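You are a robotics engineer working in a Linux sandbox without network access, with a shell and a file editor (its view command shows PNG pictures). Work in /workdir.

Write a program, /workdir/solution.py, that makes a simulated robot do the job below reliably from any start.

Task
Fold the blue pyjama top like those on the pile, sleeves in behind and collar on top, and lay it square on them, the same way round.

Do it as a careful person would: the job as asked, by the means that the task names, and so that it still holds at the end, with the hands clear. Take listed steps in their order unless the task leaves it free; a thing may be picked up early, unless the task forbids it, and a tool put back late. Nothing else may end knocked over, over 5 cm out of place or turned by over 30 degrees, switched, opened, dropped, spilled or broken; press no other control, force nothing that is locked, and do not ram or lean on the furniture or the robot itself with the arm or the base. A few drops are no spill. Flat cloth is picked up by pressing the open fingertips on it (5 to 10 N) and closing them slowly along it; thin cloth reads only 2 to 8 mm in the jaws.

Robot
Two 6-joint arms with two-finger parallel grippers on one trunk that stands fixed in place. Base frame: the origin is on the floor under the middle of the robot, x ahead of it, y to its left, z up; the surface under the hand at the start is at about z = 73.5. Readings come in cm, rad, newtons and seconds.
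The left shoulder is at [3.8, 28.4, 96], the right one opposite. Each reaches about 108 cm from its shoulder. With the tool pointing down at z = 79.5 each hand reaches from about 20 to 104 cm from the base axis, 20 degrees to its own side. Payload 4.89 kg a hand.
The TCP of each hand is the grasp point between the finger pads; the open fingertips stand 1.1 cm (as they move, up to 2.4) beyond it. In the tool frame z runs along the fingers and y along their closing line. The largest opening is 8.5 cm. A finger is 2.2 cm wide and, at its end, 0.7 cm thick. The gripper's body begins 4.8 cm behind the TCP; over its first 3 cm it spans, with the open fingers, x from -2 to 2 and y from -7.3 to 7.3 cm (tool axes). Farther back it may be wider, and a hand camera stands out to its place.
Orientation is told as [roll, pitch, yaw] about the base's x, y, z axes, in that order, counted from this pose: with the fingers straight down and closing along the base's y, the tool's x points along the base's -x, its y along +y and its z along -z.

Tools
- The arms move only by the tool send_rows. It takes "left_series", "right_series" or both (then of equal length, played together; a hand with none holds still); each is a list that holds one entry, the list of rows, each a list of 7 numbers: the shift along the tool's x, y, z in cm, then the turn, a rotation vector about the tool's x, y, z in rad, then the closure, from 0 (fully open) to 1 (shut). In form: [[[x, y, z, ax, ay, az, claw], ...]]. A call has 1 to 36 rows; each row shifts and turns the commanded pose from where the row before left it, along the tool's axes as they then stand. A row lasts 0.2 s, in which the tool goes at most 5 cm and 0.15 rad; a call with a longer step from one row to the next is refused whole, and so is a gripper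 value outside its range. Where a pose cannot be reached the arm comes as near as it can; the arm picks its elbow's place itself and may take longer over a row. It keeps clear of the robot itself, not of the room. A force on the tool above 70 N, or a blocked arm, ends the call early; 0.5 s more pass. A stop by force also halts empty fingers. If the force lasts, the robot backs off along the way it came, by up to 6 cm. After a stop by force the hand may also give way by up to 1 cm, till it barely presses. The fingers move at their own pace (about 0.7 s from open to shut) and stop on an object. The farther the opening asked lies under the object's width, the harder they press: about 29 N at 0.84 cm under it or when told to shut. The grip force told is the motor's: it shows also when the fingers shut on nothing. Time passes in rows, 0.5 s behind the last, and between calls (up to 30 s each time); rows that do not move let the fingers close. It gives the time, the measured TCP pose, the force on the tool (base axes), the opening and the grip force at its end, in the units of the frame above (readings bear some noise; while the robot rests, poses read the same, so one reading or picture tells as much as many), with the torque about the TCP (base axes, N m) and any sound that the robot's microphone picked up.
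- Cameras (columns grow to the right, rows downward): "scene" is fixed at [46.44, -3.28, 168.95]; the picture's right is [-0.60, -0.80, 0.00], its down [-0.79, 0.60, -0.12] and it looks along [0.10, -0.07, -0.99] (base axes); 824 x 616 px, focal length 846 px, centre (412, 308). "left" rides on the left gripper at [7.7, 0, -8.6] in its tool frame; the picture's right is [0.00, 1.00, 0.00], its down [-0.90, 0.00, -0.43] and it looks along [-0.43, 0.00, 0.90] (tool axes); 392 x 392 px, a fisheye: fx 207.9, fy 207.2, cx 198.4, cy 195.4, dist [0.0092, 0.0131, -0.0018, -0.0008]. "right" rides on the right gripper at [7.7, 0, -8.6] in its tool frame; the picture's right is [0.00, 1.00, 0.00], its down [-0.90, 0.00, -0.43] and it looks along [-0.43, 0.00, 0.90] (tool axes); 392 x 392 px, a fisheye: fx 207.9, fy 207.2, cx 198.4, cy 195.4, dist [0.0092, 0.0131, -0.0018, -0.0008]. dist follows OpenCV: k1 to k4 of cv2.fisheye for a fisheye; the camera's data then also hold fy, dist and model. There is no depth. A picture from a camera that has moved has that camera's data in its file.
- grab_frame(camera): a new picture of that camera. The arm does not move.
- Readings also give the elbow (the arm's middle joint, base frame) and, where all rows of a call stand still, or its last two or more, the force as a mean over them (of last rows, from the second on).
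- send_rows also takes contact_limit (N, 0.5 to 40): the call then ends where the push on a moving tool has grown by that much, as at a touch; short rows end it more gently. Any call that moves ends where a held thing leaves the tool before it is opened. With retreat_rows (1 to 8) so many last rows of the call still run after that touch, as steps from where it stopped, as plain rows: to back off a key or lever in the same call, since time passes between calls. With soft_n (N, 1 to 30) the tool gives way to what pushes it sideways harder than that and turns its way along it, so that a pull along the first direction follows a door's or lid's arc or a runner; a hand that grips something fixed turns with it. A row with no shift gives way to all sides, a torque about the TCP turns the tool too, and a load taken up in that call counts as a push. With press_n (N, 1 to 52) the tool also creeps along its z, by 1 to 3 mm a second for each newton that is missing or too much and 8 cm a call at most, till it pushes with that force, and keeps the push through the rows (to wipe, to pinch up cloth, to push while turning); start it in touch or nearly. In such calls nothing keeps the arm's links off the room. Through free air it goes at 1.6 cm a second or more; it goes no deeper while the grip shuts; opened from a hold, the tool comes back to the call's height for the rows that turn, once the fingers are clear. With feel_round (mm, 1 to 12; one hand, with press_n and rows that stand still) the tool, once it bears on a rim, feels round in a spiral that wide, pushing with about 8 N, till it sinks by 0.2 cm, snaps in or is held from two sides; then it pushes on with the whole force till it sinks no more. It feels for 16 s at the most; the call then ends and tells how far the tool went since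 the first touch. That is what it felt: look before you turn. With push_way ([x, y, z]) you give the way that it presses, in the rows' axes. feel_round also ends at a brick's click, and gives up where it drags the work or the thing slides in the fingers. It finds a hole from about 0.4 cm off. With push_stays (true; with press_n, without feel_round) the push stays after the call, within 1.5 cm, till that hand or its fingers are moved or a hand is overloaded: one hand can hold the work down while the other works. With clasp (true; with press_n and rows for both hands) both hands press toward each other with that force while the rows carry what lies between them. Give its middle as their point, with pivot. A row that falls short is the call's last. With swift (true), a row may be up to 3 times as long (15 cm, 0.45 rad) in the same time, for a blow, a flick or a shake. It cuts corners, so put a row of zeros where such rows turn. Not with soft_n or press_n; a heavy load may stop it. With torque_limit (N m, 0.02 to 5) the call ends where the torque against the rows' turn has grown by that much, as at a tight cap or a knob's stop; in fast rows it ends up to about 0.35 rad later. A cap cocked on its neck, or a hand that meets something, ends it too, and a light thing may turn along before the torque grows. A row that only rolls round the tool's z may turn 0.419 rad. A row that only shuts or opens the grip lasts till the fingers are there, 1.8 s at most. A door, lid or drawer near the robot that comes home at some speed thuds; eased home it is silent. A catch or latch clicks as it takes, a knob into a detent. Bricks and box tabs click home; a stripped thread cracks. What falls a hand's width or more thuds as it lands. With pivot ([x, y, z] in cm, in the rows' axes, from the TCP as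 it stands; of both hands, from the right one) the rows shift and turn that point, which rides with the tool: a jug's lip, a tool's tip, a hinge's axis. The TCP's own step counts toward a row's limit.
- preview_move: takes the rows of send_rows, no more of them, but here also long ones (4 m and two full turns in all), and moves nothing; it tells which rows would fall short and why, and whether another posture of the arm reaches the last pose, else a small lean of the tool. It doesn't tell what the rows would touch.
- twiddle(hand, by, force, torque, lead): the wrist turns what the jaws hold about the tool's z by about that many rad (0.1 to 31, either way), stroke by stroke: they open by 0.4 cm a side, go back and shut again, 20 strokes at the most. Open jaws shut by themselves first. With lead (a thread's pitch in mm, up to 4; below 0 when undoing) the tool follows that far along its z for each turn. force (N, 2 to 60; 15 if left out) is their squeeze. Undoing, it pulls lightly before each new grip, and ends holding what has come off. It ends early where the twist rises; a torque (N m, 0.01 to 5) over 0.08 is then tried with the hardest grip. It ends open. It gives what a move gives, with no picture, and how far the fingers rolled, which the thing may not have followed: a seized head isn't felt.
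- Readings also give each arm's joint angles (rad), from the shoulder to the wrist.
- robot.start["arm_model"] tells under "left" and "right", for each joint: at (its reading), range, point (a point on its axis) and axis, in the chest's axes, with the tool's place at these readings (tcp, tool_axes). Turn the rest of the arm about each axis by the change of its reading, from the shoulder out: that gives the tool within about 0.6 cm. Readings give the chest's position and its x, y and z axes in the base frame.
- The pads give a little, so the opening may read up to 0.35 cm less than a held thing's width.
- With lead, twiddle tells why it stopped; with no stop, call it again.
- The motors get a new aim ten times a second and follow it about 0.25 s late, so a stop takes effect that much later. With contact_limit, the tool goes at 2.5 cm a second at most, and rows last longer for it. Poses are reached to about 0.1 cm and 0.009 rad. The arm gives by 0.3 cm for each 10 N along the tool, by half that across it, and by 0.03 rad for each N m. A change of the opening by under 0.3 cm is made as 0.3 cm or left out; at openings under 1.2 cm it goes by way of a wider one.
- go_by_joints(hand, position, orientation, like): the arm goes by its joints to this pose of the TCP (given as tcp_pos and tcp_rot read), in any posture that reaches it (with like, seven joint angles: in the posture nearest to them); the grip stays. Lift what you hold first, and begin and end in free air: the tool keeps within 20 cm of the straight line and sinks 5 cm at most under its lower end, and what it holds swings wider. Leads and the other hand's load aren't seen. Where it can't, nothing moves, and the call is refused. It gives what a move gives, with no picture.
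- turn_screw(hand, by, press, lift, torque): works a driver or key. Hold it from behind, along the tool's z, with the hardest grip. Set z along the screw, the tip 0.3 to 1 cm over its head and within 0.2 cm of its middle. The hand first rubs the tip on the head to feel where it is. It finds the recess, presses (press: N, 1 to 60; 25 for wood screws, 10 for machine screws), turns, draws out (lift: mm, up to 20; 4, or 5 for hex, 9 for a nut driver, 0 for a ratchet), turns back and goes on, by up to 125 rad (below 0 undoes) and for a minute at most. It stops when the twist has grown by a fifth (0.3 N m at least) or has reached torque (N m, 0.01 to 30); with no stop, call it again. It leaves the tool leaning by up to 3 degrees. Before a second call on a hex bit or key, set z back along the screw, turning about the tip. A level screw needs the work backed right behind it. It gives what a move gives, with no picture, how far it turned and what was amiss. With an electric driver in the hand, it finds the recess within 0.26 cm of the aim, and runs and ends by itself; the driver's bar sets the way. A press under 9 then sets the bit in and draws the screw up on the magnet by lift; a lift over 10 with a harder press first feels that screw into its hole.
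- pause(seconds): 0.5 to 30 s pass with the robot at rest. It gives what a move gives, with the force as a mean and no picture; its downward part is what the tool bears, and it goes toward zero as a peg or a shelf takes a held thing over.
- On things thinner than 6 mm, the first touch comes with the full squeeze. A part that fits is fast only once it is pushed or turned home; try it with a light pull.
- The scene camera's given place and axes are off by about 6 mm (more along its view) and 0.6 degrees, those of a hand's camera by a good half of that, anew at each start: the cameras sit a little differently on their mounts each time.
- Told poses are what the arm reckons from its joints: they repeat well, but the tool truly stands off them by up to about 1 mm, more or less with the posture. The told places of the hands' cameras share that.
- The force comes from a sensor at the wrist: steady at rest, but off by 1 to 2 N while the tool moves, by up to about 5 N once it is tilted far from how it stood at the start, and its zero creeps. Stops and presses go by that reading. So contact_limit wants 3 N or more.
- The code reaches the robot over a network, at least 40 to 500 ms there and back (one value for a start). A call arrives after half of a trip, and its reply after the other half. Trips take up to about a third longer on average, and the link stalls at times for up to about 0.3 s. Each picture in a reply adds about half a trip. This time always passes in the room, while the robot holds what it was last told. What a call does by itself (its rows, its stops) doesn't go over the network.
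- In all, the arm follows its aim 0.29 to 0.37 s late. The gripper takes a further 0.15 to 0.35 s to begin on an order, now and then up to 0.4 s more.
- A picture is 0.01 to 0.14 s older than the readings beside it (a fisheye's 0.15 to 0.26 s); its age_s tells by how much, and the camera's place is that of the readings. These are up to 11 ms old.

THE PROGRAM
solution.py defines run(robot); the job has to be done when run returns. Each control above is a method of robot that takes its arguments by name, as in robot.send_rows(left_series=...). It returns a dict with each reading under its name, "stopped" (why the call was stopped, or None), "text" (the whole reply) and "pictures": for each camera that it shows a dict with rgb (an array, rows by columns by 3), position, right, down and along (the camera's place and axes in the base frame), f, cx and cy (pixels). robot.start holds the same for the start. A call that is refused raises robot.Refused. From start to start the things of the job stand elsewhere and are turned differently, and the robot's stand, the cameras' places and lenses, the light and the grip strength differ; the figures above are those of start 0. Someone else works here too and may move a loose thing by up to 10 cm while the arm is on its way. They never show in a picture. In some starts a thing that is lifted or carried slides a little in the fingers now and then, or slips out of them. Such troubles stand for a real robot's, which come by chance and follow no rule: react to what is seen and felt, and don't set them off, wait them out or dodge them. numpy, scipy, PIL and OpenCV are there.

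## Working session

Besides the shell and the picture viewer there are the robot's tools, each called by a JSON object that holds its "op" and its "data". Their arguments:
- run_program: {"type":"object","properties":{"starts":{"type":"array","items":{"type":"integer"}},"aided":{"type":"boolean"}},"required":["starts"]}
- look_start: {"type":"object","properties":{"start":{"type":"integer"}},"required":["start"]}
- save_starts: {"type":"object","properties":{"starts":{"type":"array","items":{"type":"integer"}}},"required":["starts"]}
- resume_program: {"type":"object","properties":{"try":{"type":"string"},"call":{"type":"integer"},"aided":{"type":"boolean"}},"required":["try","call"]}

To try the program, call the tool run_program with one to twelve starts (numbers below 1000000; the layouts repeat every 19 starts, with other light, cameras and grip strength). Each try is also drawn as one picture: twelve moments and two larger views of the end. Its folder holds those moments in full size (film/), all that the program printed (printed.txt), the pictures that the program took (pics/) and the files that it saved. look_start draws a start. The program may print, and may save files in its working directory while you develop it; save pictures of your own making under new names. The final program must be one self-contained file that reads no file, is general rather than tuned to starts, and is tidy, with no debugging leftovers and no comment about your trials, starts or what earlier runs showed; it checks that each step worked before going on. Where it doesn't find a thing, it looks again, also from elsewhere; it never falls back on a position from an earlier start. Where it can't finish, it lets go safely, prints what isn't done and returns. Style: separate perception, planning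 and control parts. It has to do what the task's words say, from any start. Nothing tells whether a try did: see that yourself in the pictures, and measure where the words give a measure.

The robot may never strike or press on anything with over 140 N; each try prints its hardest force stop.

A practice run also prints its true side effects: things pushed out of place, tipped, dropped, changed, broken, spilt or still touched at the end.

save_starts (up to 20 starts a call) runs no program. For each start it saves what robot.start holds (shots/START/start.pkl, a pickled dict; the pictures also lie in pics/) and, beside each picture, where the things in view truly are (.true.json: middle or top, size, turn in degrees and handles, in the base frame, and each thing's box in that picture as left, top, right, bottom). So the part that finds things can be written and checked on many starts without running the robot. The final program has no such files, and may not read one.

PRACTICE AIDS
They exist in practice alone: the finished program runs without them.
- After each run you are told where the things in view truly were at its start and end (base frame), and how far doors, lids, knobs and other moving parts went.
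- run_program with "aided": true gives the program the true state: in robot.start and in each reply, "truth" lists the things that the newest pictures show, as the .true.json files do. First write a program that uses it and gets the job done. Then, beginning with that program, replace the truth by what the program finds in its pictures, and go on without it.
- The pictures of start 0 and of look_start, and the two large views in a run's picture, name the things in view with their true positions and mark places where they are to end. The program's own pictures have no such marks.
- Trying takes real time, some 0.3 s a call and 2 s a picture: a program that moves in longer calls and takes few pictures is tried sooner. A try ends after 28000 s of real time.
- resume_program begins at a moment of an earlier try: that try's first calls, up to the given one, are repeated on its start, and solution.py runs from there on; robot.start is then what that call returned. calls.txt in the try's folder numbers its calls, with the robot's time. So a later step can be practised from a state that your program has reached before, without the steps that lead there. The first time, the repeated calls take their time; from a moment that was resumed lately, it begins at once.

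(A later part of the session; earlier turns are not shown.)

```bash
cd /workdir/dev; wc -l *.py; cat mk.sh; cat a_geom.py devhead.py tail.py
```

```text
   257 a_geom.py
   358 b_see.py
   370 c_plan.py
   177 d_ctl.py
    47 devhead.py
   204 e8.py
   262 e_job.py
    19 fake.py
     7 ld.py
    20 ortho.py
    21 p1.py
    32 p2.py
    29 p3.py
    10 p4.py
    20 p5.py
    13 p6.py
    20 p7.py
    11 p8.py
     7 pk.py
    16 rows.py
    20 s1.py
    16 sheet.py
    13 smoke.py
    16 t2.py
    18 t3.py
     7 t4.py
    56 t5.py
    13 t6.py
    17 t7.py
    32 t8.py
    20 t9.py
     1 tail.py
    10 u1.py
    16 u2.py
    16 u3.py
    24 u4.py
    17 u5.py
     6 x_5.py
    17 x_prev.py
    39 x_tow.py
  2274 total
#!/bin/bash
cd /workdir/dev; cat "$@" > /workdir/solution.py; python3 -m py_compile /workdir/solution.py && echo built
"""Folds a pyjama top like those on its pile and lays it on them.

Lengths are in cm and angles in rad, in the robot's base frame.
"""
import itertools

import cv2
import numpy as np
from scipy import ndimage, optimize
from scipy.spatial import ConvexHull
from scipy.spatial.transform import Rotation

HANDS = ("left", "right")
TABLE_Z = 73.5
TIP = 2.4                   # how far the shut fingertips stand beyond the TCP
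JAW = 8.5                   # largest opening
TOUCH_Z = TABLE_Z + TIP     # height of the TCP with the shut fingertips on the table
UPRIGHT = np.zeros(2)       # no lean of the wrist

# Half the outline of the top as it lies flat: (from the hem toward the collar, from the middle line).
PATTERN = np.array([(0, 15.3), (25, 15.8), (25, 19.8), (32.3, 23.6), (37.5, 15.8), (41, 7), (42.7, 5.2), (41.9, 0)])
PATTERN = np.vstack([PATTERN, PATTERN[-2::-1] * [1, -1]])
TOP_LENGTH, BODY_WIDTH = PATTERN[:, 0].max(), 2 * PATTERN[0, 1]


class Trouble(Exception):
    """A step did not work out."""


class Missed(Trouble):
    """The cloth was not taken up, so the step can be tried again."""


class Spoilt(Trouble):
    """The cloth slipped or came to lie badly, so it has to be spread anew."""


class OutOfReach(Spoilt):
    """The cloth lies where the arms cannot do the next step."""


# --------------------------------------------------------------------------- geometry

def unit(v):
    return np.asarray(v, float) / max(np.linalg.norm(v), 1e-9)


def perp(v):
    return np.array([-v[1], v[0]])


def heading(v):
    return float(np.arctan2(v[1], v[0]))


def direction(angle):
    return np.array([np.cos(angle), np.sin(angle)])


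def wrap(angle):
    return (angle + np.pi) % (2 * np.pi) - np.pi


def distance(a, b):
    return float(np.linalg.norm(np.asarray(a, float) - b))


def excess(value):
    return np.maximum(value, 0.0)


def rim(polygon, pieces=6):
    """Points along the sides of a polygon."""
    share = np.arange(pieces)[:, None, None] / pieces
    return (polygon * (1 - share) + np.roll(polygon, 1, axis=0) * share).reshape(-1, 2)


def pose(xy, z, yaw=0.0, lean=UPRIGHT, gap=0.0):
    """A hand's pose: place, yaw, the way and angle that its wrist leans, and its opening."""
    return np.array([xy[0], xy[1], z, yaw, lean[0], lean[1], gap], float)


PARKED = {"left": pose((38.0, 40.0), TABLE_Z + 40, gap=JAW), "right": pose((38.0, -40.0), TABLE_Z + 40, gap=JAW)}


def changed(p, xy=None, z=None, yaw=None, lean=None, gap=None):
    q = np.array(p, float)
    for where, value in ((slice(0, 2), xy), (2, z), (3, yaw), (slice(4, 6), lean), (6, gap)):
        if value is not None:
            q[where] = value
    return q


def tool_axes(poses):
    """The tool's axes as matrix columns, for one pose or for rows of poses."""
    p = np.asarray(poses, float)
    zero = np.zeros_like(p[..., 0])
    lean = Rotation.from_rotvec(np.stack([-p[..., 5], p[..., 4], zero], -1))
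    spin = Rotation.from_rotvec(np.stack([zero, zero, p[..., 3]], -1))
    return (lean * spin).as_matrix() * [-1.0, 1.0, -1.0]


def densify(paths, step=4.8, turn=0.14):
    """Cuts the hands' equally long lists of poses into short steps, without the first poses."""
    rows = {hand: [] for hand in paths}
    for i in range(1, len(next(iter(paths.values())))):
        count = 1
        for path in paths.values():
            d = path[i] - path[i - 1]
            swing = np.hypot(d[3], np.hypot(d[4], d[5])) * 1.04
            count = max(count, int(np.ceil(np.linalg.norm(d[:3]) / step)), int(np.ceil(swing / turn)))
        for hand, path in paths.items():
            rows[hand] += [path[i - 1] + (path[i] - path[i - 1]) * (k + 1) / count for k in range(count)]
    return {hand: np.array(r) for hand, r in rows.items()}


def hull(points):
    return points[ConvexHull(points).vertices]


class Frame:
    """Axes on the table: `up` runs from a garment's hem to its collar, `across` to the left of that."""

    def __init__(self, origin, up):
        self.origin, self.up = np.array(origin[:2], float), unit(up)
        self.across = perp(self.up)

    def at(self, along, across=0.0):
        return self.origin + np.multiply.outer(along, self.up) + np.multiply.outer(across, self.across)

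    def of(self, xy):
        return (np.asarray(xy)[..., :2] - self.origin) @ np.array([self.up, self.across]).T

    def rectangle(self, length, width):
        return self.at(np.array([0, 0, length, length]), np.array([-1, 1, 1, -1]) * width / 2)

    def turned(self, angle, about):
        """The frame turned about the point that lies `about` cm up from its origin."""
        up = direction(heading(self.up) + angle)
        return Frame(self.at(about) - about * up, up)


class Block:
    """An upright obstacle on a convex ground plan."""

    def __init__(self, polygon, top):
        self.sides, self.top = ConvexHull(polygon).equations, top

    def beside(self, xy):
        return (xy @ self.sides[:, :2].T + self.sides[:, 2]).max(-1)

    def gap(self, points):
        out, over = self.beside(points[..., :2]), points[..., 2] - self.top
        return np.hypot(excess(out), excess(over)) - excess(-np.maximum(out, over))


class Camera:
    """One picture with its pinhole or fisheye model; `mount` corrects its place, its aim and its focal length."""

    def __init__(self, data, mount=None):
        self.data = data
        self.rgb = np.asarray(data["rgb"])
        self.pos = np.array(data["position"], float)
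        self.axes = np.array([data["right"], data["down"], data["along"]], float).T
        self.focal = np.array([data["f"], data.get("fy", data["f"])], float)
        if mount is not None:
            self.pos = self.pos + self.axes @ mount[:3]
            self.axes = self.axes @ Rotation.from_rotvec(mount[3:6]).as_matrix()
            self.focal *= 1 + mount[6]
        self.centre = np.array([data["cx"], data["cy"]], float) - 0.5
        self.dist = np.array(data["dist"], float) if data.get("model") == "fisheye" else None

    def _bend(self, angle):
        a2, k = np.minimum(angle, 1.5) ** 2, self.dist
        return 1 + a2 * (k[0] + a2 * (k[1] + a2 * (k[2] + a2 * k[3])))

    def project(self, points):
        q = (np.asarray(points, float) - self.pos) @ self.axes
        if self.dist is None:
            return q[..., :2] / np.maximum(q[..., 2:], 1e-3) * self.focal + self.centre
        radius = np.maximum(np.hypot(q[..., 0], q[..., 1]), 1e-9)
        angle = np.arctan2(radius, q[..., 2])
        return q[..., :2] * (angle * self._bend(angle) / radius)[..., None] * self.focal + self.centre

    def on_plane(self, pixels, z):
        m = (np.asarray(pixels, float) - self.centre) / self.focal
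        if self.dist is None:
            ray = np.concatenate([m, np.ones_like(m[..., :1])], -1)
        else:
            bent = angle = np.maximum(np.linalg.norm(m, axis=-1), 1e-9)
            for _ in range(8):
                angle = bent / self._bend(angle)
            ray = np.concatenate([m * (np.sin(angle) / bent)[..., None], np.cos(angle)[..., None]], -1)
        ray = ray @ self.axes.T
        return self.pos + ray * ((z - self.pos[2]) / ray[..., 2])[..., None]


class ArmModel:
    """Where an arm's links lie for given poses of its hand, with the elbow up."""

    RADII = np.array([6.5, 7.5, 4.8, 4.3, 4.3, 4.3, 2.4, 1.4, 2.6])
    FINGERS = 7

    def __init__(self, start, hand):
        model = start["arm_model"][hand]
        origin = np.array(start["chest position"], float)
        joints, axes = np.array(model["point"], float) + origin, np.array(model["axis"], float)
        side = axes[1]
        self.base = joints[0]
        self.upper, self.fore = (np.linalg.norm(v - (v @ side) * side)
                                 for v in (joints[3] - joints[0], joints[4] - joints[3]))
        self.offsets = [(joints[i] - joints[0]) @ side for i in (1, 3, 5)]
        self.link = abs((joints[6] - joints[5]) @ axes[5])
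        self.tool = abs((np.array(model["tcp"]) + origin - joints[5]) @ axes[6])

    def links(self, poses):
        """Returns the room left in the joints (cm, below 0 if none) and both ends of each link."""
        poses = np.atleast_2d(poses)
        tcp, axes = poses[:, :3], tool_axes(poses)
        x, y, z = axes[..., 0], axes[..., 1], axes[..., 2]
        wrist = tcp - self.tool * z
        v = wrist - self.base
        azimuth = np.arctan2(v[:, 1], v[:, 0]) - np.arcsin(np.clip(self.offsets[2] / np.hypot(v[:, 0], v[:, 1]), -1, 1))
        out = np.stack([np.cos(azimuth), np.sin(azimuth), 0 * azimuth], -1)
        side = np.stack([-out[:, 1], out[:, 0], out[:, 2]], -1)
        fifth = np.cross(z, side)
        fifth /= np.linalg.norm(fifth, axis=1, keepdims=True)
        knuckle = wrist - self.link * fifth
        ahead, above = ((knuckle - self.base) * out).sum(1), knuckle[:, 2] - self.base[2]
        span = np.hypot(ahead, above)
        rise = np.arctan2(above, ahead) + np.arccos(
            np.clip((span ** 2 + self.upper ** 2 - self.fore ** 2) / (2 * span * self.upper), -1, 1))
        elbow = self.base + self.upper * (np.cos(rise)[:, None] * out + np.sin(rise)[:, None] * [0, 0, 1.0])
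        spin = np.arctan2((np.cross(x, fifth) * -z).sum(1), -(x * fifth).sum(1))
        spin = poses[:, 3] - azimuth + wrap(spin - poses[:, 3] + azimuth)
        room = np.min([self.upper + self.fore - 1.2 - span, ahead - 14, np.hypot(v[:, 0], v[:, 1]) - 28.5,
                       25 * (2.85 - np.abs(spin)), 30 * (0.9 - np.abs((z * side).sum(1)))], axis=0)
        inward = side * np.sign(self.offsets[2])
        fore_end = knuckle + side * (self.offsets[1] - self.offsets[2])
        inner, outer = elbow + side * self.offsets[0], elbow + side * self.offsets[1]
        body, tips = (2.3 + poses[:, 6:] / 4) * y, excess(poses[:, 6:] / 2 - 0.3) * y
        ends = [(self.base + side * self.offsets[0], inner), (inner + 2 * inward, outer), (outer, fore_end),
                (fore_end - 2 * inward, knuckle), (knuckle - 2.5 * fifth, wrist), (wrist - 2.5 * z, tcp - 9 * z),
                (tcp - 6 * z - body, tcp - 6 * z + body), (tcp + z - tips - 0.01 * x, tcp + z + tips),
                (tcp - 10 * z, tcp - 8.8 * z + 8 * x)]
        return room, np.stack([e[0] for e in ends], 1), np.stack([e[1] for e in ends], 1)


def link_gap(one, two):
    """The least distance between two arms' links, for each pair of poses."""
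    points = one[1][:, :, None] + (one[2] - one[1])[:, :, None] * np.linspace(0, 1, 9)[:, None]
    along = (two[2] - two[1])[:, None, None]
    v = points[:, :, :, None] - two[1][:, None, None]
    share = np.clip((v * along).sum(-1) / (along * along).sum(-1), 0, 1)
    gaps = np.linalg.norm(v - share[..., None] * along, axis=-1).min(2)
    return (gaps - ArmModel.RADII[:, None] - ArmModel.RADII).min((1, 2))


import os, builtins, time, pickle
_LOG = open("log.txt", "a")
_T0 = time.time()
def print(*a, **k):
    k.pop("flush", None)
    builtins.print(*a, **k, file=_LOG, flush=True)
START = int(os.getcwd().split("start")[-1].split("_")[0]) if "start" in os.getcwd() else -1
np.set_printoptions(precision=2, suppress=True, linewidth=200)
def LOG(arms, rows, arrived, options):
    L = arms.reading
    print("  mv t=%.1f w=%.0f n=%d" % (L["time"], time.time() - _T0, len(next(iter(rows.values())))), options or "",
          *[f"| {h[0]} {arms.measured(h)[:6]} g{L[h+'_finger_gap']} F{L[h+'_force']}" for h in rows],
          "" if arrived or options else "SHORT " + str([l for l in L["text"].split("\n") if "short" in l or "stopped" in l]))
def SAVE(tag, view, centre, marks=(), half=32):
    c = np.round(to_cells(centre)).astype(int); n = int(half / CELL)
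    im = np.pad(view.image, ((n, n), (n, n), (0, 0)))[c[0]:c[0] + 2 * n, c[1]:c[1] + 2 * n]
    im = np.clip(cv2.resize(np.ascontiguousarray(im[::-1, ::-1, ::-1]), None, fx=2, fy=2, interpolation=cv2.INTER_CUBIC), 0, 255).astype(np.uint8)
    for m in marks:
        m = np.atleast_2d(m)
        q = np.round((2 * n - 1 - (to_cells(m) - c + n))[:, ::-1] * 2).astype(np.int32)
        if len(q) == 1: cv2.circle(im, tuple(map(int, q[0])), 4, (0, 0, 255), 1)
        else: cv2.polylines(im, [q], len(q) > 2, (0, 255, 0), 1)
    cv2.imwrite(f"o_{tag}.png", im)
    pickle.dump(view.camera.data, open(f"cam_{tag}.pkl", "wb"))
def truth(r, name="blue pyjama top"):
    return [x for x in (r.get("truth") or []) if x["name"] == name]
_N = [0]
def TRUE(frame):
    return [(x["own_corners"], x["neck"], x["top_z"]) for x in truth(frame)]
def SEEN(eyes, view, shape):
    _N[0] += 1; eyes.dev = (str(_N[0]), view, shape.centre)
    print("VIEW", _N[0], "area %.0f" % shape.area, shape.centre, TRUE(eyes.arms.last_frame))
    SAVE(*eyes.dev)
def MARK(eyes, plan):
    SAVE(*eyes.dev, [g.spot + np.outer([-0.5, 0.5], g.closing) * g.opening for g, _ in plan.values()] + [p[-1][:2] for _, p in plan.values()])
def STACKED(job, packet, frame, goal, shape):
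    P = job.room.pile; loc = P.frame.of(shape.points)
    SAVE(*job.eyes.dev, [P.plan] + ([frame.rectangle(packet.length, packet.width)] if frame else []))
    import shutil; shutil.copy("o_%s.png" % job.eyes.dev[0], "o_end.png")
    print("STACK union", loc.min(0), loc.max(0), frame and ("miss %.1f" % packet.miss(frame, goal), goal.of(frame.at(packet.length / 2)) - (packet.length / 2, 0), "turn %.1f" % np.degrees(wrap(heading(frame.up) - heading(goal.up)))))
    items = truth(job.arms.last_frame, "folded pyjama top"); me = truth(job.arms.last_frame)
    if items and me:
        it = max(items, key=lambda x: x["centre"][2]); F = Frame(it["centre"], direction(np.radians(it["yaw"] + 90)))
        if F.up @ P.frame.up < 0: F = Frame(F.origin, -F.up)
        me = me[0]
        print("TRUE pile", [(P.frame.of(np.array(x["centre"])), x["yaw"]) for x in items], "corners", *F.of(np.array(me["corners"])), "neck", F.of(np.array(me["neck"])), me["neck"][2], "own", *F.of(np.array(me["own_corners"])), "top", me["top_z"])
INSET = 1.7 if START in (13,5,18,1,15,4,0) else 1.2
```

```bash
cd /workdir/dev; cat b_see.py
```

```text
# --------------------------------------------------------------------------- perception

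CELL = 0.2
GRID_ORIGIN = np.array([6.0, -124.0])
GRID_SHAPE = (570, 880)
GRID = np.moveaxis(np.indices(GRID_SHAPE), 0, -1) * CELL + GRID_ORIGIN


def to_cells(xy):
    return (np.asarray(xy, float)[..., :2] - GRID_ORIGIN) / CELL


def to_xy(cells):
    return np.asarray(cells, float) * CELL + GRID_ORIGIN


def area(mask):
    return float(mask.sum()) * CELL ** 2


def grown(mask, by):
    size = 2 * int(round(abs(by) / CELL)) + 1
    operation = cv2.dilate if by > 0 else cv2.erode
    return operation(mask.astype(np.uint8), cv2.getStructuringElement(cv2.MORPH_ELLIPSE, (size, size))) > 0


def opened(mask, radius):
    return grown(grown(mask, -radius), radius)


def filled(polygon):
    mask = np.zeros(GRID_SHAPE, np.uint8)
    cv2.fillPoly(mask, [np.round(to_cells(polygon)[:, ::-1] * 16).astype(np.int32)], 1, shift=4)
    return mask > 0


def blobs(mask, least):
    """The connected parts of at least `least` square cm, the largest first."""
    count, labels, stats, _ = cv2.connectedComponentsWithStats(mask.astype(np.uint8))
    order = 1 + np.argsort(-stats[1:count, cv2.CC_STAT_AREA])
    return [labels == i for i in order if stats[i, cv2.CC_STAT_AREA] * CELL ** 2 >= least]


def bounding_box(points):
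    return cv2.boxPoints(cv2.minAreaRect(points.astype(np.float32))).astype(float)


def extents(points, stations, axis):
    """How far the points reach on the other axis, at each station along this one."""
    slices = [points[np.abs(points[:, axis] - station) < 0.3, 1 - axis] for station in stations]
    return np.array([(s.min(), s.max()) if len(s) else (0.0, 0.0) for s in slices])


class TopView:
    """A picture redrawn as seen from straight above, true to scale at the height z."""

    def __init__(self, camera, z, jaws_open=True):
        self.camera, self.z = camera, z
        uv = camera.project(np.dstack([GRID, np.full(GRID_SHAPE, z)])).astype(np.float32)
        u, v = uv[..., 0], uv[..., 1]
        height, width = camera.rgb.shape[:2]
        off_u, off_v = np.moveaxis((uv - camera.centre) / camera.focal, -1, 0)
        clear_of_fingers = (off_v < 0.13) | (jaws_open & (np.abs(off_u) < 0.28) & (off_v < 0.55))
        self.seen = (u > 1) & (v > 1) & (u < width - 2) & (v < height - 2)
        self.seen &= (np.hypot(off_u, off_v) < 1.03) & clear_of_fingers
        self.image = cv2.remap(camera.rgb, u, v, cv2.INTER_CUBIC).astype(np.float32)
        r, g, b = np.moveaxis(cv2.GaussianBlur(self.image, (0, 0), 0.8), -1, 0)
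        self.light = (r + g + b) / 3
        self.blue = self.seen & (b - r > 0.15 * (b + r) + 4) & (b - g > 0.08 * (b + g))
        self.cloth = ndimage.binary_fill_holes(opened(self.blue, 0.2))

    def shapes(self, within=True):
        return [Shape(mask, self) for mask in blobs(self.cloth & within, 90)]

    def surface(self):
        """The bare table round the cloth in view, and whatever is paler than that."""
        logs = np.log(cv2.GaussianBlur(self.image, (0, 0), 2.5) + 4)
        tint = logs - logs.mean(-1, keepdims=True)
        around = grown(self.cloth, 9) & ~grown(self.cloth, 3) & self.seen
        if not around.any():
            return around, around
        tint -= np.median(tint[around], axis=0)
        slope = np.sqrt(sum((d ** 2).sum(-1) for d in np.gradient(logs, CELL, axis=(0, 1))))
        even = opened(self.seen & (slope < 0.07) & (np.linalg.norm(tint, axis=-1) < 0.11), 1.0)
        bare = max(blobs(even, 100) or [even], key=lambda part: (part & around).sum())
        bright = self.light > 0.6 * np.median(self.light[around])
        return bare, opened(self.seen & bright & (tint[..., 2] - tint[..., 0] > 0.1) & ~grown(self.cloth, 2), 0.6)


class Shape:
    """The outline of a piece of cloth, and the print that shows on it."""

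    def __init__(self, mask, view):
        self.mask, self.area, self.z = mask, area(mask), view.z
        self.points = GRID[mask]
        self.centre = self.points.mean(0)
        contours = cv2.findContours(mask.astype(np.uint8), cv2.RETR_EXTERNAL, cv2.CHAIN_APPROX_NONE)[0]
        self.outline = to_xy(max(contours, key=len)[:, 0, ::-1])
        self.whole = not (grown(mask, 0.6) & ~view.seen).any()
        printed = grown(mask, -0.6) & ~view.blue & (view.light > 1.15 * np.median(view.light[mask]))
        self.marks = [GRID[part] for part in blobs(printed, 0.6)]

    def mark_places(self):
        return np.array([mark.mean(0) for mark in self.marks])

    def print_area(self):
        return sum(len(mark) for mark in self.marks) * CELL ** 2

    def covers(self, xy):
        cells = np.moveaxis(to_cells(xy), -1, 0)
        return ndimage.map_coordinates(self.mask.astype(np.uint8), cells, order=0) > 0

    def farthest(self, way):
        return self.outline[np.argmax(self.outline @ way)]

    def edge(self, start, way):
        """The last point of the cloth on the line from `start` along `way`."""
        line = start + np.arange(0, 45, CELL / 2)[:, None] * way
        inside = np.flatnonzero(self.covers(line))
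        if not len(inside):
            raise Spoilt("the cloth does not lie where its edge should be")
        return line[inside[-1]]

    def sleeve_tip(self, frame, side):
        """The outermost point on that side of the upper half, in the frame's own measures."""
        local = frame.of(self.outline)
        upper = local[local[:, 0] > 0.55 * local[:, 0].max()]
        return upper[np.argmax(upper @ [0.3, side])]

    def corners(self):
        """The outward corners, each with the ways along its two sides."""
        line = ndimage.gaussian_filter1d(self.outline, 1.5, axis=0, mode="wrap")
        if cv2.contourArea(line.astype(np.float32), True) < 0:
            line = line[::-1]
        back, on = line - np.roll(line, 9, axis=0), np.roll(line, -9, axis=0) - line
        turn = wrap(np.arctan2(on[:, 1], on[:, 0]) - np.arctan2(back[:, 1], back[:, 0]))
        peaks = np.flatnonzero((turn > 0.6) & (turn == ndimage.maximum_filter1d(turn, 13, mode="wrap")))
        return [(line[i], unit(line[(i + 22) % len(line)] - line[i]), unit(line[i - 22] - line[i])) for i in peaks]


class Garment:
    """A top's axes and measures, flat or folded. The origin is the middle of its lower edge."""

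    def __init__(self, shape, up, straight):
        """`straight` tells how far up from the lower edge its two sides run parallel."""
        self.shape, self.frame = shape, Frame(shape.centre, up)
        stations = np.arange(2.5, straight, 1.0)
        for _ in range(3):
            self.frame = Frame(self.frame.at(np.percentile(self.frame.of(shape.points)[:, 0], 1.0)), self.frame.up)
            slope, offset = np.polyfit(stations, self.sides(stations).mean(1), 1)
            self.frame = Frame(self.frame.at(0.0, offset), self.frame.up + slope * self.frame.across)
        self.width = float(np.median(np.ptp(self.sides(stations), axis=1)))
        columns = extents(self.frame.of(shape.points), np.linspace(-0.33, 0.33, 9) * self.width, 1)
        self.frame = Frame(self.frame.at(np.median(columns[:, 0])), self.frame.up)
        self.length = float(self.frame.of(shape.points)[:, 0].max())

    def sides(self, stations):
        """Where its right and its left edge lie at each station."""
        return extents(self.frame.of(self.shape.points), stations, 0)

    def flatness(self):
        """How much of the flat pattern it shares, from 0 to 1."""
        pattern = filled(self.frame.at(PATTERN[:, 0] + self.length - TOP_LENGTH, PATTERN[:, 1]))
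        return area(pattern & self.shape.mask) / area(pattern | self.shape.mask)

    def face_up(self):
        return len(self.shape.marks) >= (4 if self.length > 0.85 * TOP_LENGTH else 6)

    def sleeves_out(self):
        return all(side * self.shape.sleeve_tip(self.frame, side)[1] > PATTERN[:, 1].max() - 2.0 for side in (1, -1))


class Table:
    """The edges of the table and the ground plans of the things on it."""

    def __init__(self, cameras):
        bare = np.any([TopView(camera, TABLE_Z).surface()[0] for camera in cameras], axis=0)
        if area(bare) < 2500:
            raise Missed("the table was not found")
        self.near, self.far = self._limits(bare, 0, 90)
        self.right, self.left = self._limits(bare, 1, 65)
        views = [view for view in (TopView(camera, TABLE_Z + 2.5) for camera in cameras) if view.cloth.any()]
        remoteness = [np.where(view.seen, np.linalg.norm(GRID - view.camera.pos[:2], axis=-1), 1e3) for view in views]
        pale = np.choose(np.argmin(remoteness, axis=0), [view.surface()[1] for view in views])
        self.things = [hull(GRID[part]) for part in blobs(pale & self.top(-2.0) & ~bare, 60)]

    @staticmethod
    def _limits(bare, axis, percent):
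        lines = [np.flatnonzero(line) for line in (bare.T if axis == 0 else bare)]
        ends = np.array([(line[0], line[-1]) for line in lines if len(line) > 100]) * CELL + GRID_ORIGIN[axis]
        return float(np.percentile(ends[:, 0], 35)) - 1.0, float(np.percentile(ends[:, 1], percent)) + 1.0

    def top(self, margin):
        low, high = np.array([self.near, self.right]) - margin, np.array([self.far, self.left]) + margin
        return ((GRID > low) & (GRID < high)).all(-1)


class Pile:
    """The pile of folded tops: its size, and its axes with the origin in the middle and `up` toward the collars."""

    ROUNDING = 0.75     # the rounded, shaded rim that does not show from above

    def __init__(self, shape, top):
        self.top, self.shape = top, shape
        outline = Garment(shape, collar_way(shape), 16.0)
        self.length, self.width = outline.length + 2 * self.ROUNDING, outline.width + 2 * self.ROUNDING
        self.centre = outline.frame.at(outline.length / 2 + 0.3)
        self.frame = Frame(self.centre, outline.frame.up)
        self.plan = Frame(self.frame.at(-self.length / 2), self.frame.up).rectangle(self.length, self.width)
        self.block = Block(self.plan, top - 1.5)

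    def hidden(self, view):
        """The part of a top view that the pile takes up."""
        top = view.camera.on_plane(view.camera.project(np.column_stack([self.plan, np.full(4, self.top)])), view.z)
        return grown(filled(hull(np.vstack([self.plan, top[:, :2]]))), 1.2)


class Packet(Garment):
    """The folded top, with the places of its print by which it can be found again on the pile."""

    def __init__(self, shape, up):
        super().__init__(shape, up, 16.0)
        self.marks = self.frame.of(shape.mark_places()) if shape.marks else np.zeros((0, 2))

    def faults(self, pile):
        """What keeps it from being a neat match of those on the pile."""
        if len(self.marks) < 5 or self.shape.print_area() < 0.8 * pile.shape.print_area():
            return ["its front is not all on top"]
        along, across = self.frame.of(self.shape.outline).T
        checks = {"it is not as long as the others": abs(self.length - pile.length - 0.3) > 2.0,
                  "it is not as wide as the others": abs(self.width - pile.width) > 2.1,
                  "something sticks out": max(np.abs(across).max() - self.width / 2, -along.min()) > 1.5,
                  "its collar is not in the middle": abs(self.marks[1:, 1].mean()) > 2.0}
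        return [fault for fault, found in checks.items() if found]

    def found_in(self, shape, near):
        """Its frame now, from the whole print in that shape whose moon lies nearest to `near`, or None."""
        places = shape.mark_places()
        moons = [place for place, mark in zip(places, shape.marks) if len(mark) > 0.6 * len(self.shape.marks[0])]
        stars = self.marks[1:] - self.marks[0]
        for moon in sorted(moons, key=lambda place: distance(place, near)):
            gaps = [np.linalg.norm(Frame(moon, direction(angle)).at(*stars.T)[:, None] - places, axis=-1)
                    for angle in np.arange(72) * np.pi / 36]
            best = min(gaps, key=lambda gap: np.minimum(gap.min(1), 2.5).sum())
            matched = best.min(1) < 1.8
            if matched.sum() >= 4:
                own = np.vstack([self.marks[0], self.marks[1:][matched]])
                seen = np.vstack([moon, places[best.argmin(1)][matched]])
                turn = np.angle(np.vdot((own - own.mean(0)) @ (1, 1j), (seen - seen.mean(0)) @ (1, 1j)))
                return Frame(Frame(seen.mean(0), direction(turn)).at(*-own.mean(0)), direction(turn))
        return None

    def miss(self, frame, goal):
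        """How far its farthest corner lies from where it should."""
        return float(np.linalg.norm(frame.rectangle(self.length, self.width)
                                    - goal.rectangle(self.length, self.width), axis=1).max())


def collar_way(shape):
    """The side of a folded top on which the stars leave the moon open."""
    moon = np.array(cv2.minEnclosingCircle(shape.marks[0].astype(np.float32))[0])
    box = bounding_box(shape.outline)
    sides = [unit(side) for side in box - np.roll(box, 1, axis=0)]
    return max(sides, key=lambda side: side @ (moon - shape.mark_places()[1:].mean(0)))


def squareness(shape):
    return shape.area / cv2.contourArea(bounding_box(shape.outline).astype(np.float32))


def looks_folded(shape):
    return shape.whole and len(shape.marks) >= 4 and squareness(shape) > 0.8 and 250 < shape.area < 650


def triangulate(cameras, shapes, z):
    """From views of one print out of several sides and heights: the camera's errors and the print's height."""
    first = shapes[0].mark_places()
    pixels = []
    for camera, shape in zip(cameras, shapes):
        places = shape.mark_places()
        places = places[np.linalg.norm(first[:, None] - places, axis=-1).argmin(1)]
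        pixels.append(camera.project(np.column_stack([places, np.full(len(places), z)])))
    likely = np.array([0.25, 0.25, 0.25, 0.006, 0.006, 0.006, 0.02])

    def misfit(guess):
        places = np.array([Camera(c.data, guess[:7] * likely).on_plane(p, guess[7])[:, :2] for c, p in zip(cameras, pixels)])
        return np.r_[(places - np.median(places, axis=0)).ravel() / 0.05, guess[:7]]

    best = optimize.least_squares(misfit, np.r_[np.zeros(7), z], loss="soft_l1").x
    return best[:7] * likely, float(best[7])


def loose_corners(shape):
    """Places beside the corners of crumpled cloth where both fingertips bear on it.

    Each is given as (corner, spot, closing way, worth). Cuffs and hem corners lie far out and carry no print.
    """
    bulk = opened(shape.mask, 4.5)
    out = ndimage.distance_transform_edt(~bulk) * CELL if bulk.any() else np.full(GRID_SHAPE, 5.0)
    found = []
    for corner, on, back in shape.corners():
        options = []
        for way, inward in ((on, perp(on)), (back, -perp(back))):
            spot = corner + 3.1 * way + 1.3 * inward
            fingers = spot + np.outer([-1.6, 1.6], way)
            free = np.minimum(out[tuple(np.round(to_cells(fingers)).astype(int).T)], 5.0)
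            printed = any(np.linalg.norm(mark - spot, axis=1).min() < 4.0 for mark in shape.marks)
            options.append((corner, spot, way, float(np.where(shape.covers(fingers), free, -3.0).mean()) - 8.0 * printed))
        found.append(max(options, key=lambda option: option[3]))
    return found


def outermost_pairs(shape, last_held):
    """Pairs of loose corners, those that lie far apart and far out first, but not the pair last held."""
    def worth(pair):
        again = all(any(distance(corner[0], place) < 8.0 for corner in pair) for place in last_held)
        return distance(pair[0][0], pair[1][0]) + pair[0][3] + pair[1][3] - 40.0 * (again and len(last_held) == 2)

    pairs = itertools.combinations(loose_corners(shape), 2)
    return sorted((pair for pair in pairs if distance(pair[0][1], pair[1][1]) > 12.0), key=worth, reverse=True)


def find_hem(shape, expected=None):
    """The frame at the straight, square end of the body and its two corners (left first), or None."""
    best, found = 0.86, None
    for angle in np.arange(36) * np.pi / 18:
        up = direction(angle)
        left, right = (shape.farthest(side * perp(up) - up) for side in (1, -1))
        width = distance(left, right)
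        if not BODY_WIDTH - 5 < width < BODY_WIDTH + 3:
            continue
        frame = Frame((left + right) / 2, -perp(left - right))
        along, across = frame.of(shape.points).T
        inside = ((along > 0) & (along < 12) & (np.abs(across) < width / 2)).sum() * CELL ** 2
        outside = (along < 12).sum() * CELL ** 2 - inside
        score = inside / (12 * width + outside)
        if expected is not None and frame.up @ expected > 0.85:
            score += 0.08
        if score > best:
            best, found = score, (frame, left, right)
    return found


def followed(frame, before, now, side):
    """The frame, moved as the top's edge on that side has moved from one outline to the next."""
    stations, (old, new) = np.arange(6.0, 22.0), (frame.of(shape.points) for shape in (before, now))
    shifts = (extents(new, stations, 0) - extents(old, stations, 0))[:, (side + 1) // 2]
    slope, offset = np.polyfit(stations, shifts, 1)
    return Frame(frame.at(new[:, 0].max() - old[:, 0].max(), offset), frame.up + slope * frame.across)


def has_moved(shape, view, spot):
    """Whether a fresh view shows other cloth round `spot` than the shape had there."""
    ring = spot + 4.5 * np.array([direction(a) for a in np.arange(12) * np.pi / 6])
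    window = filled(ring) & view.seen
    return area(window & opened(view.cloth ^ shape.mask, 0.6)) > 0.3 * area(window)
```

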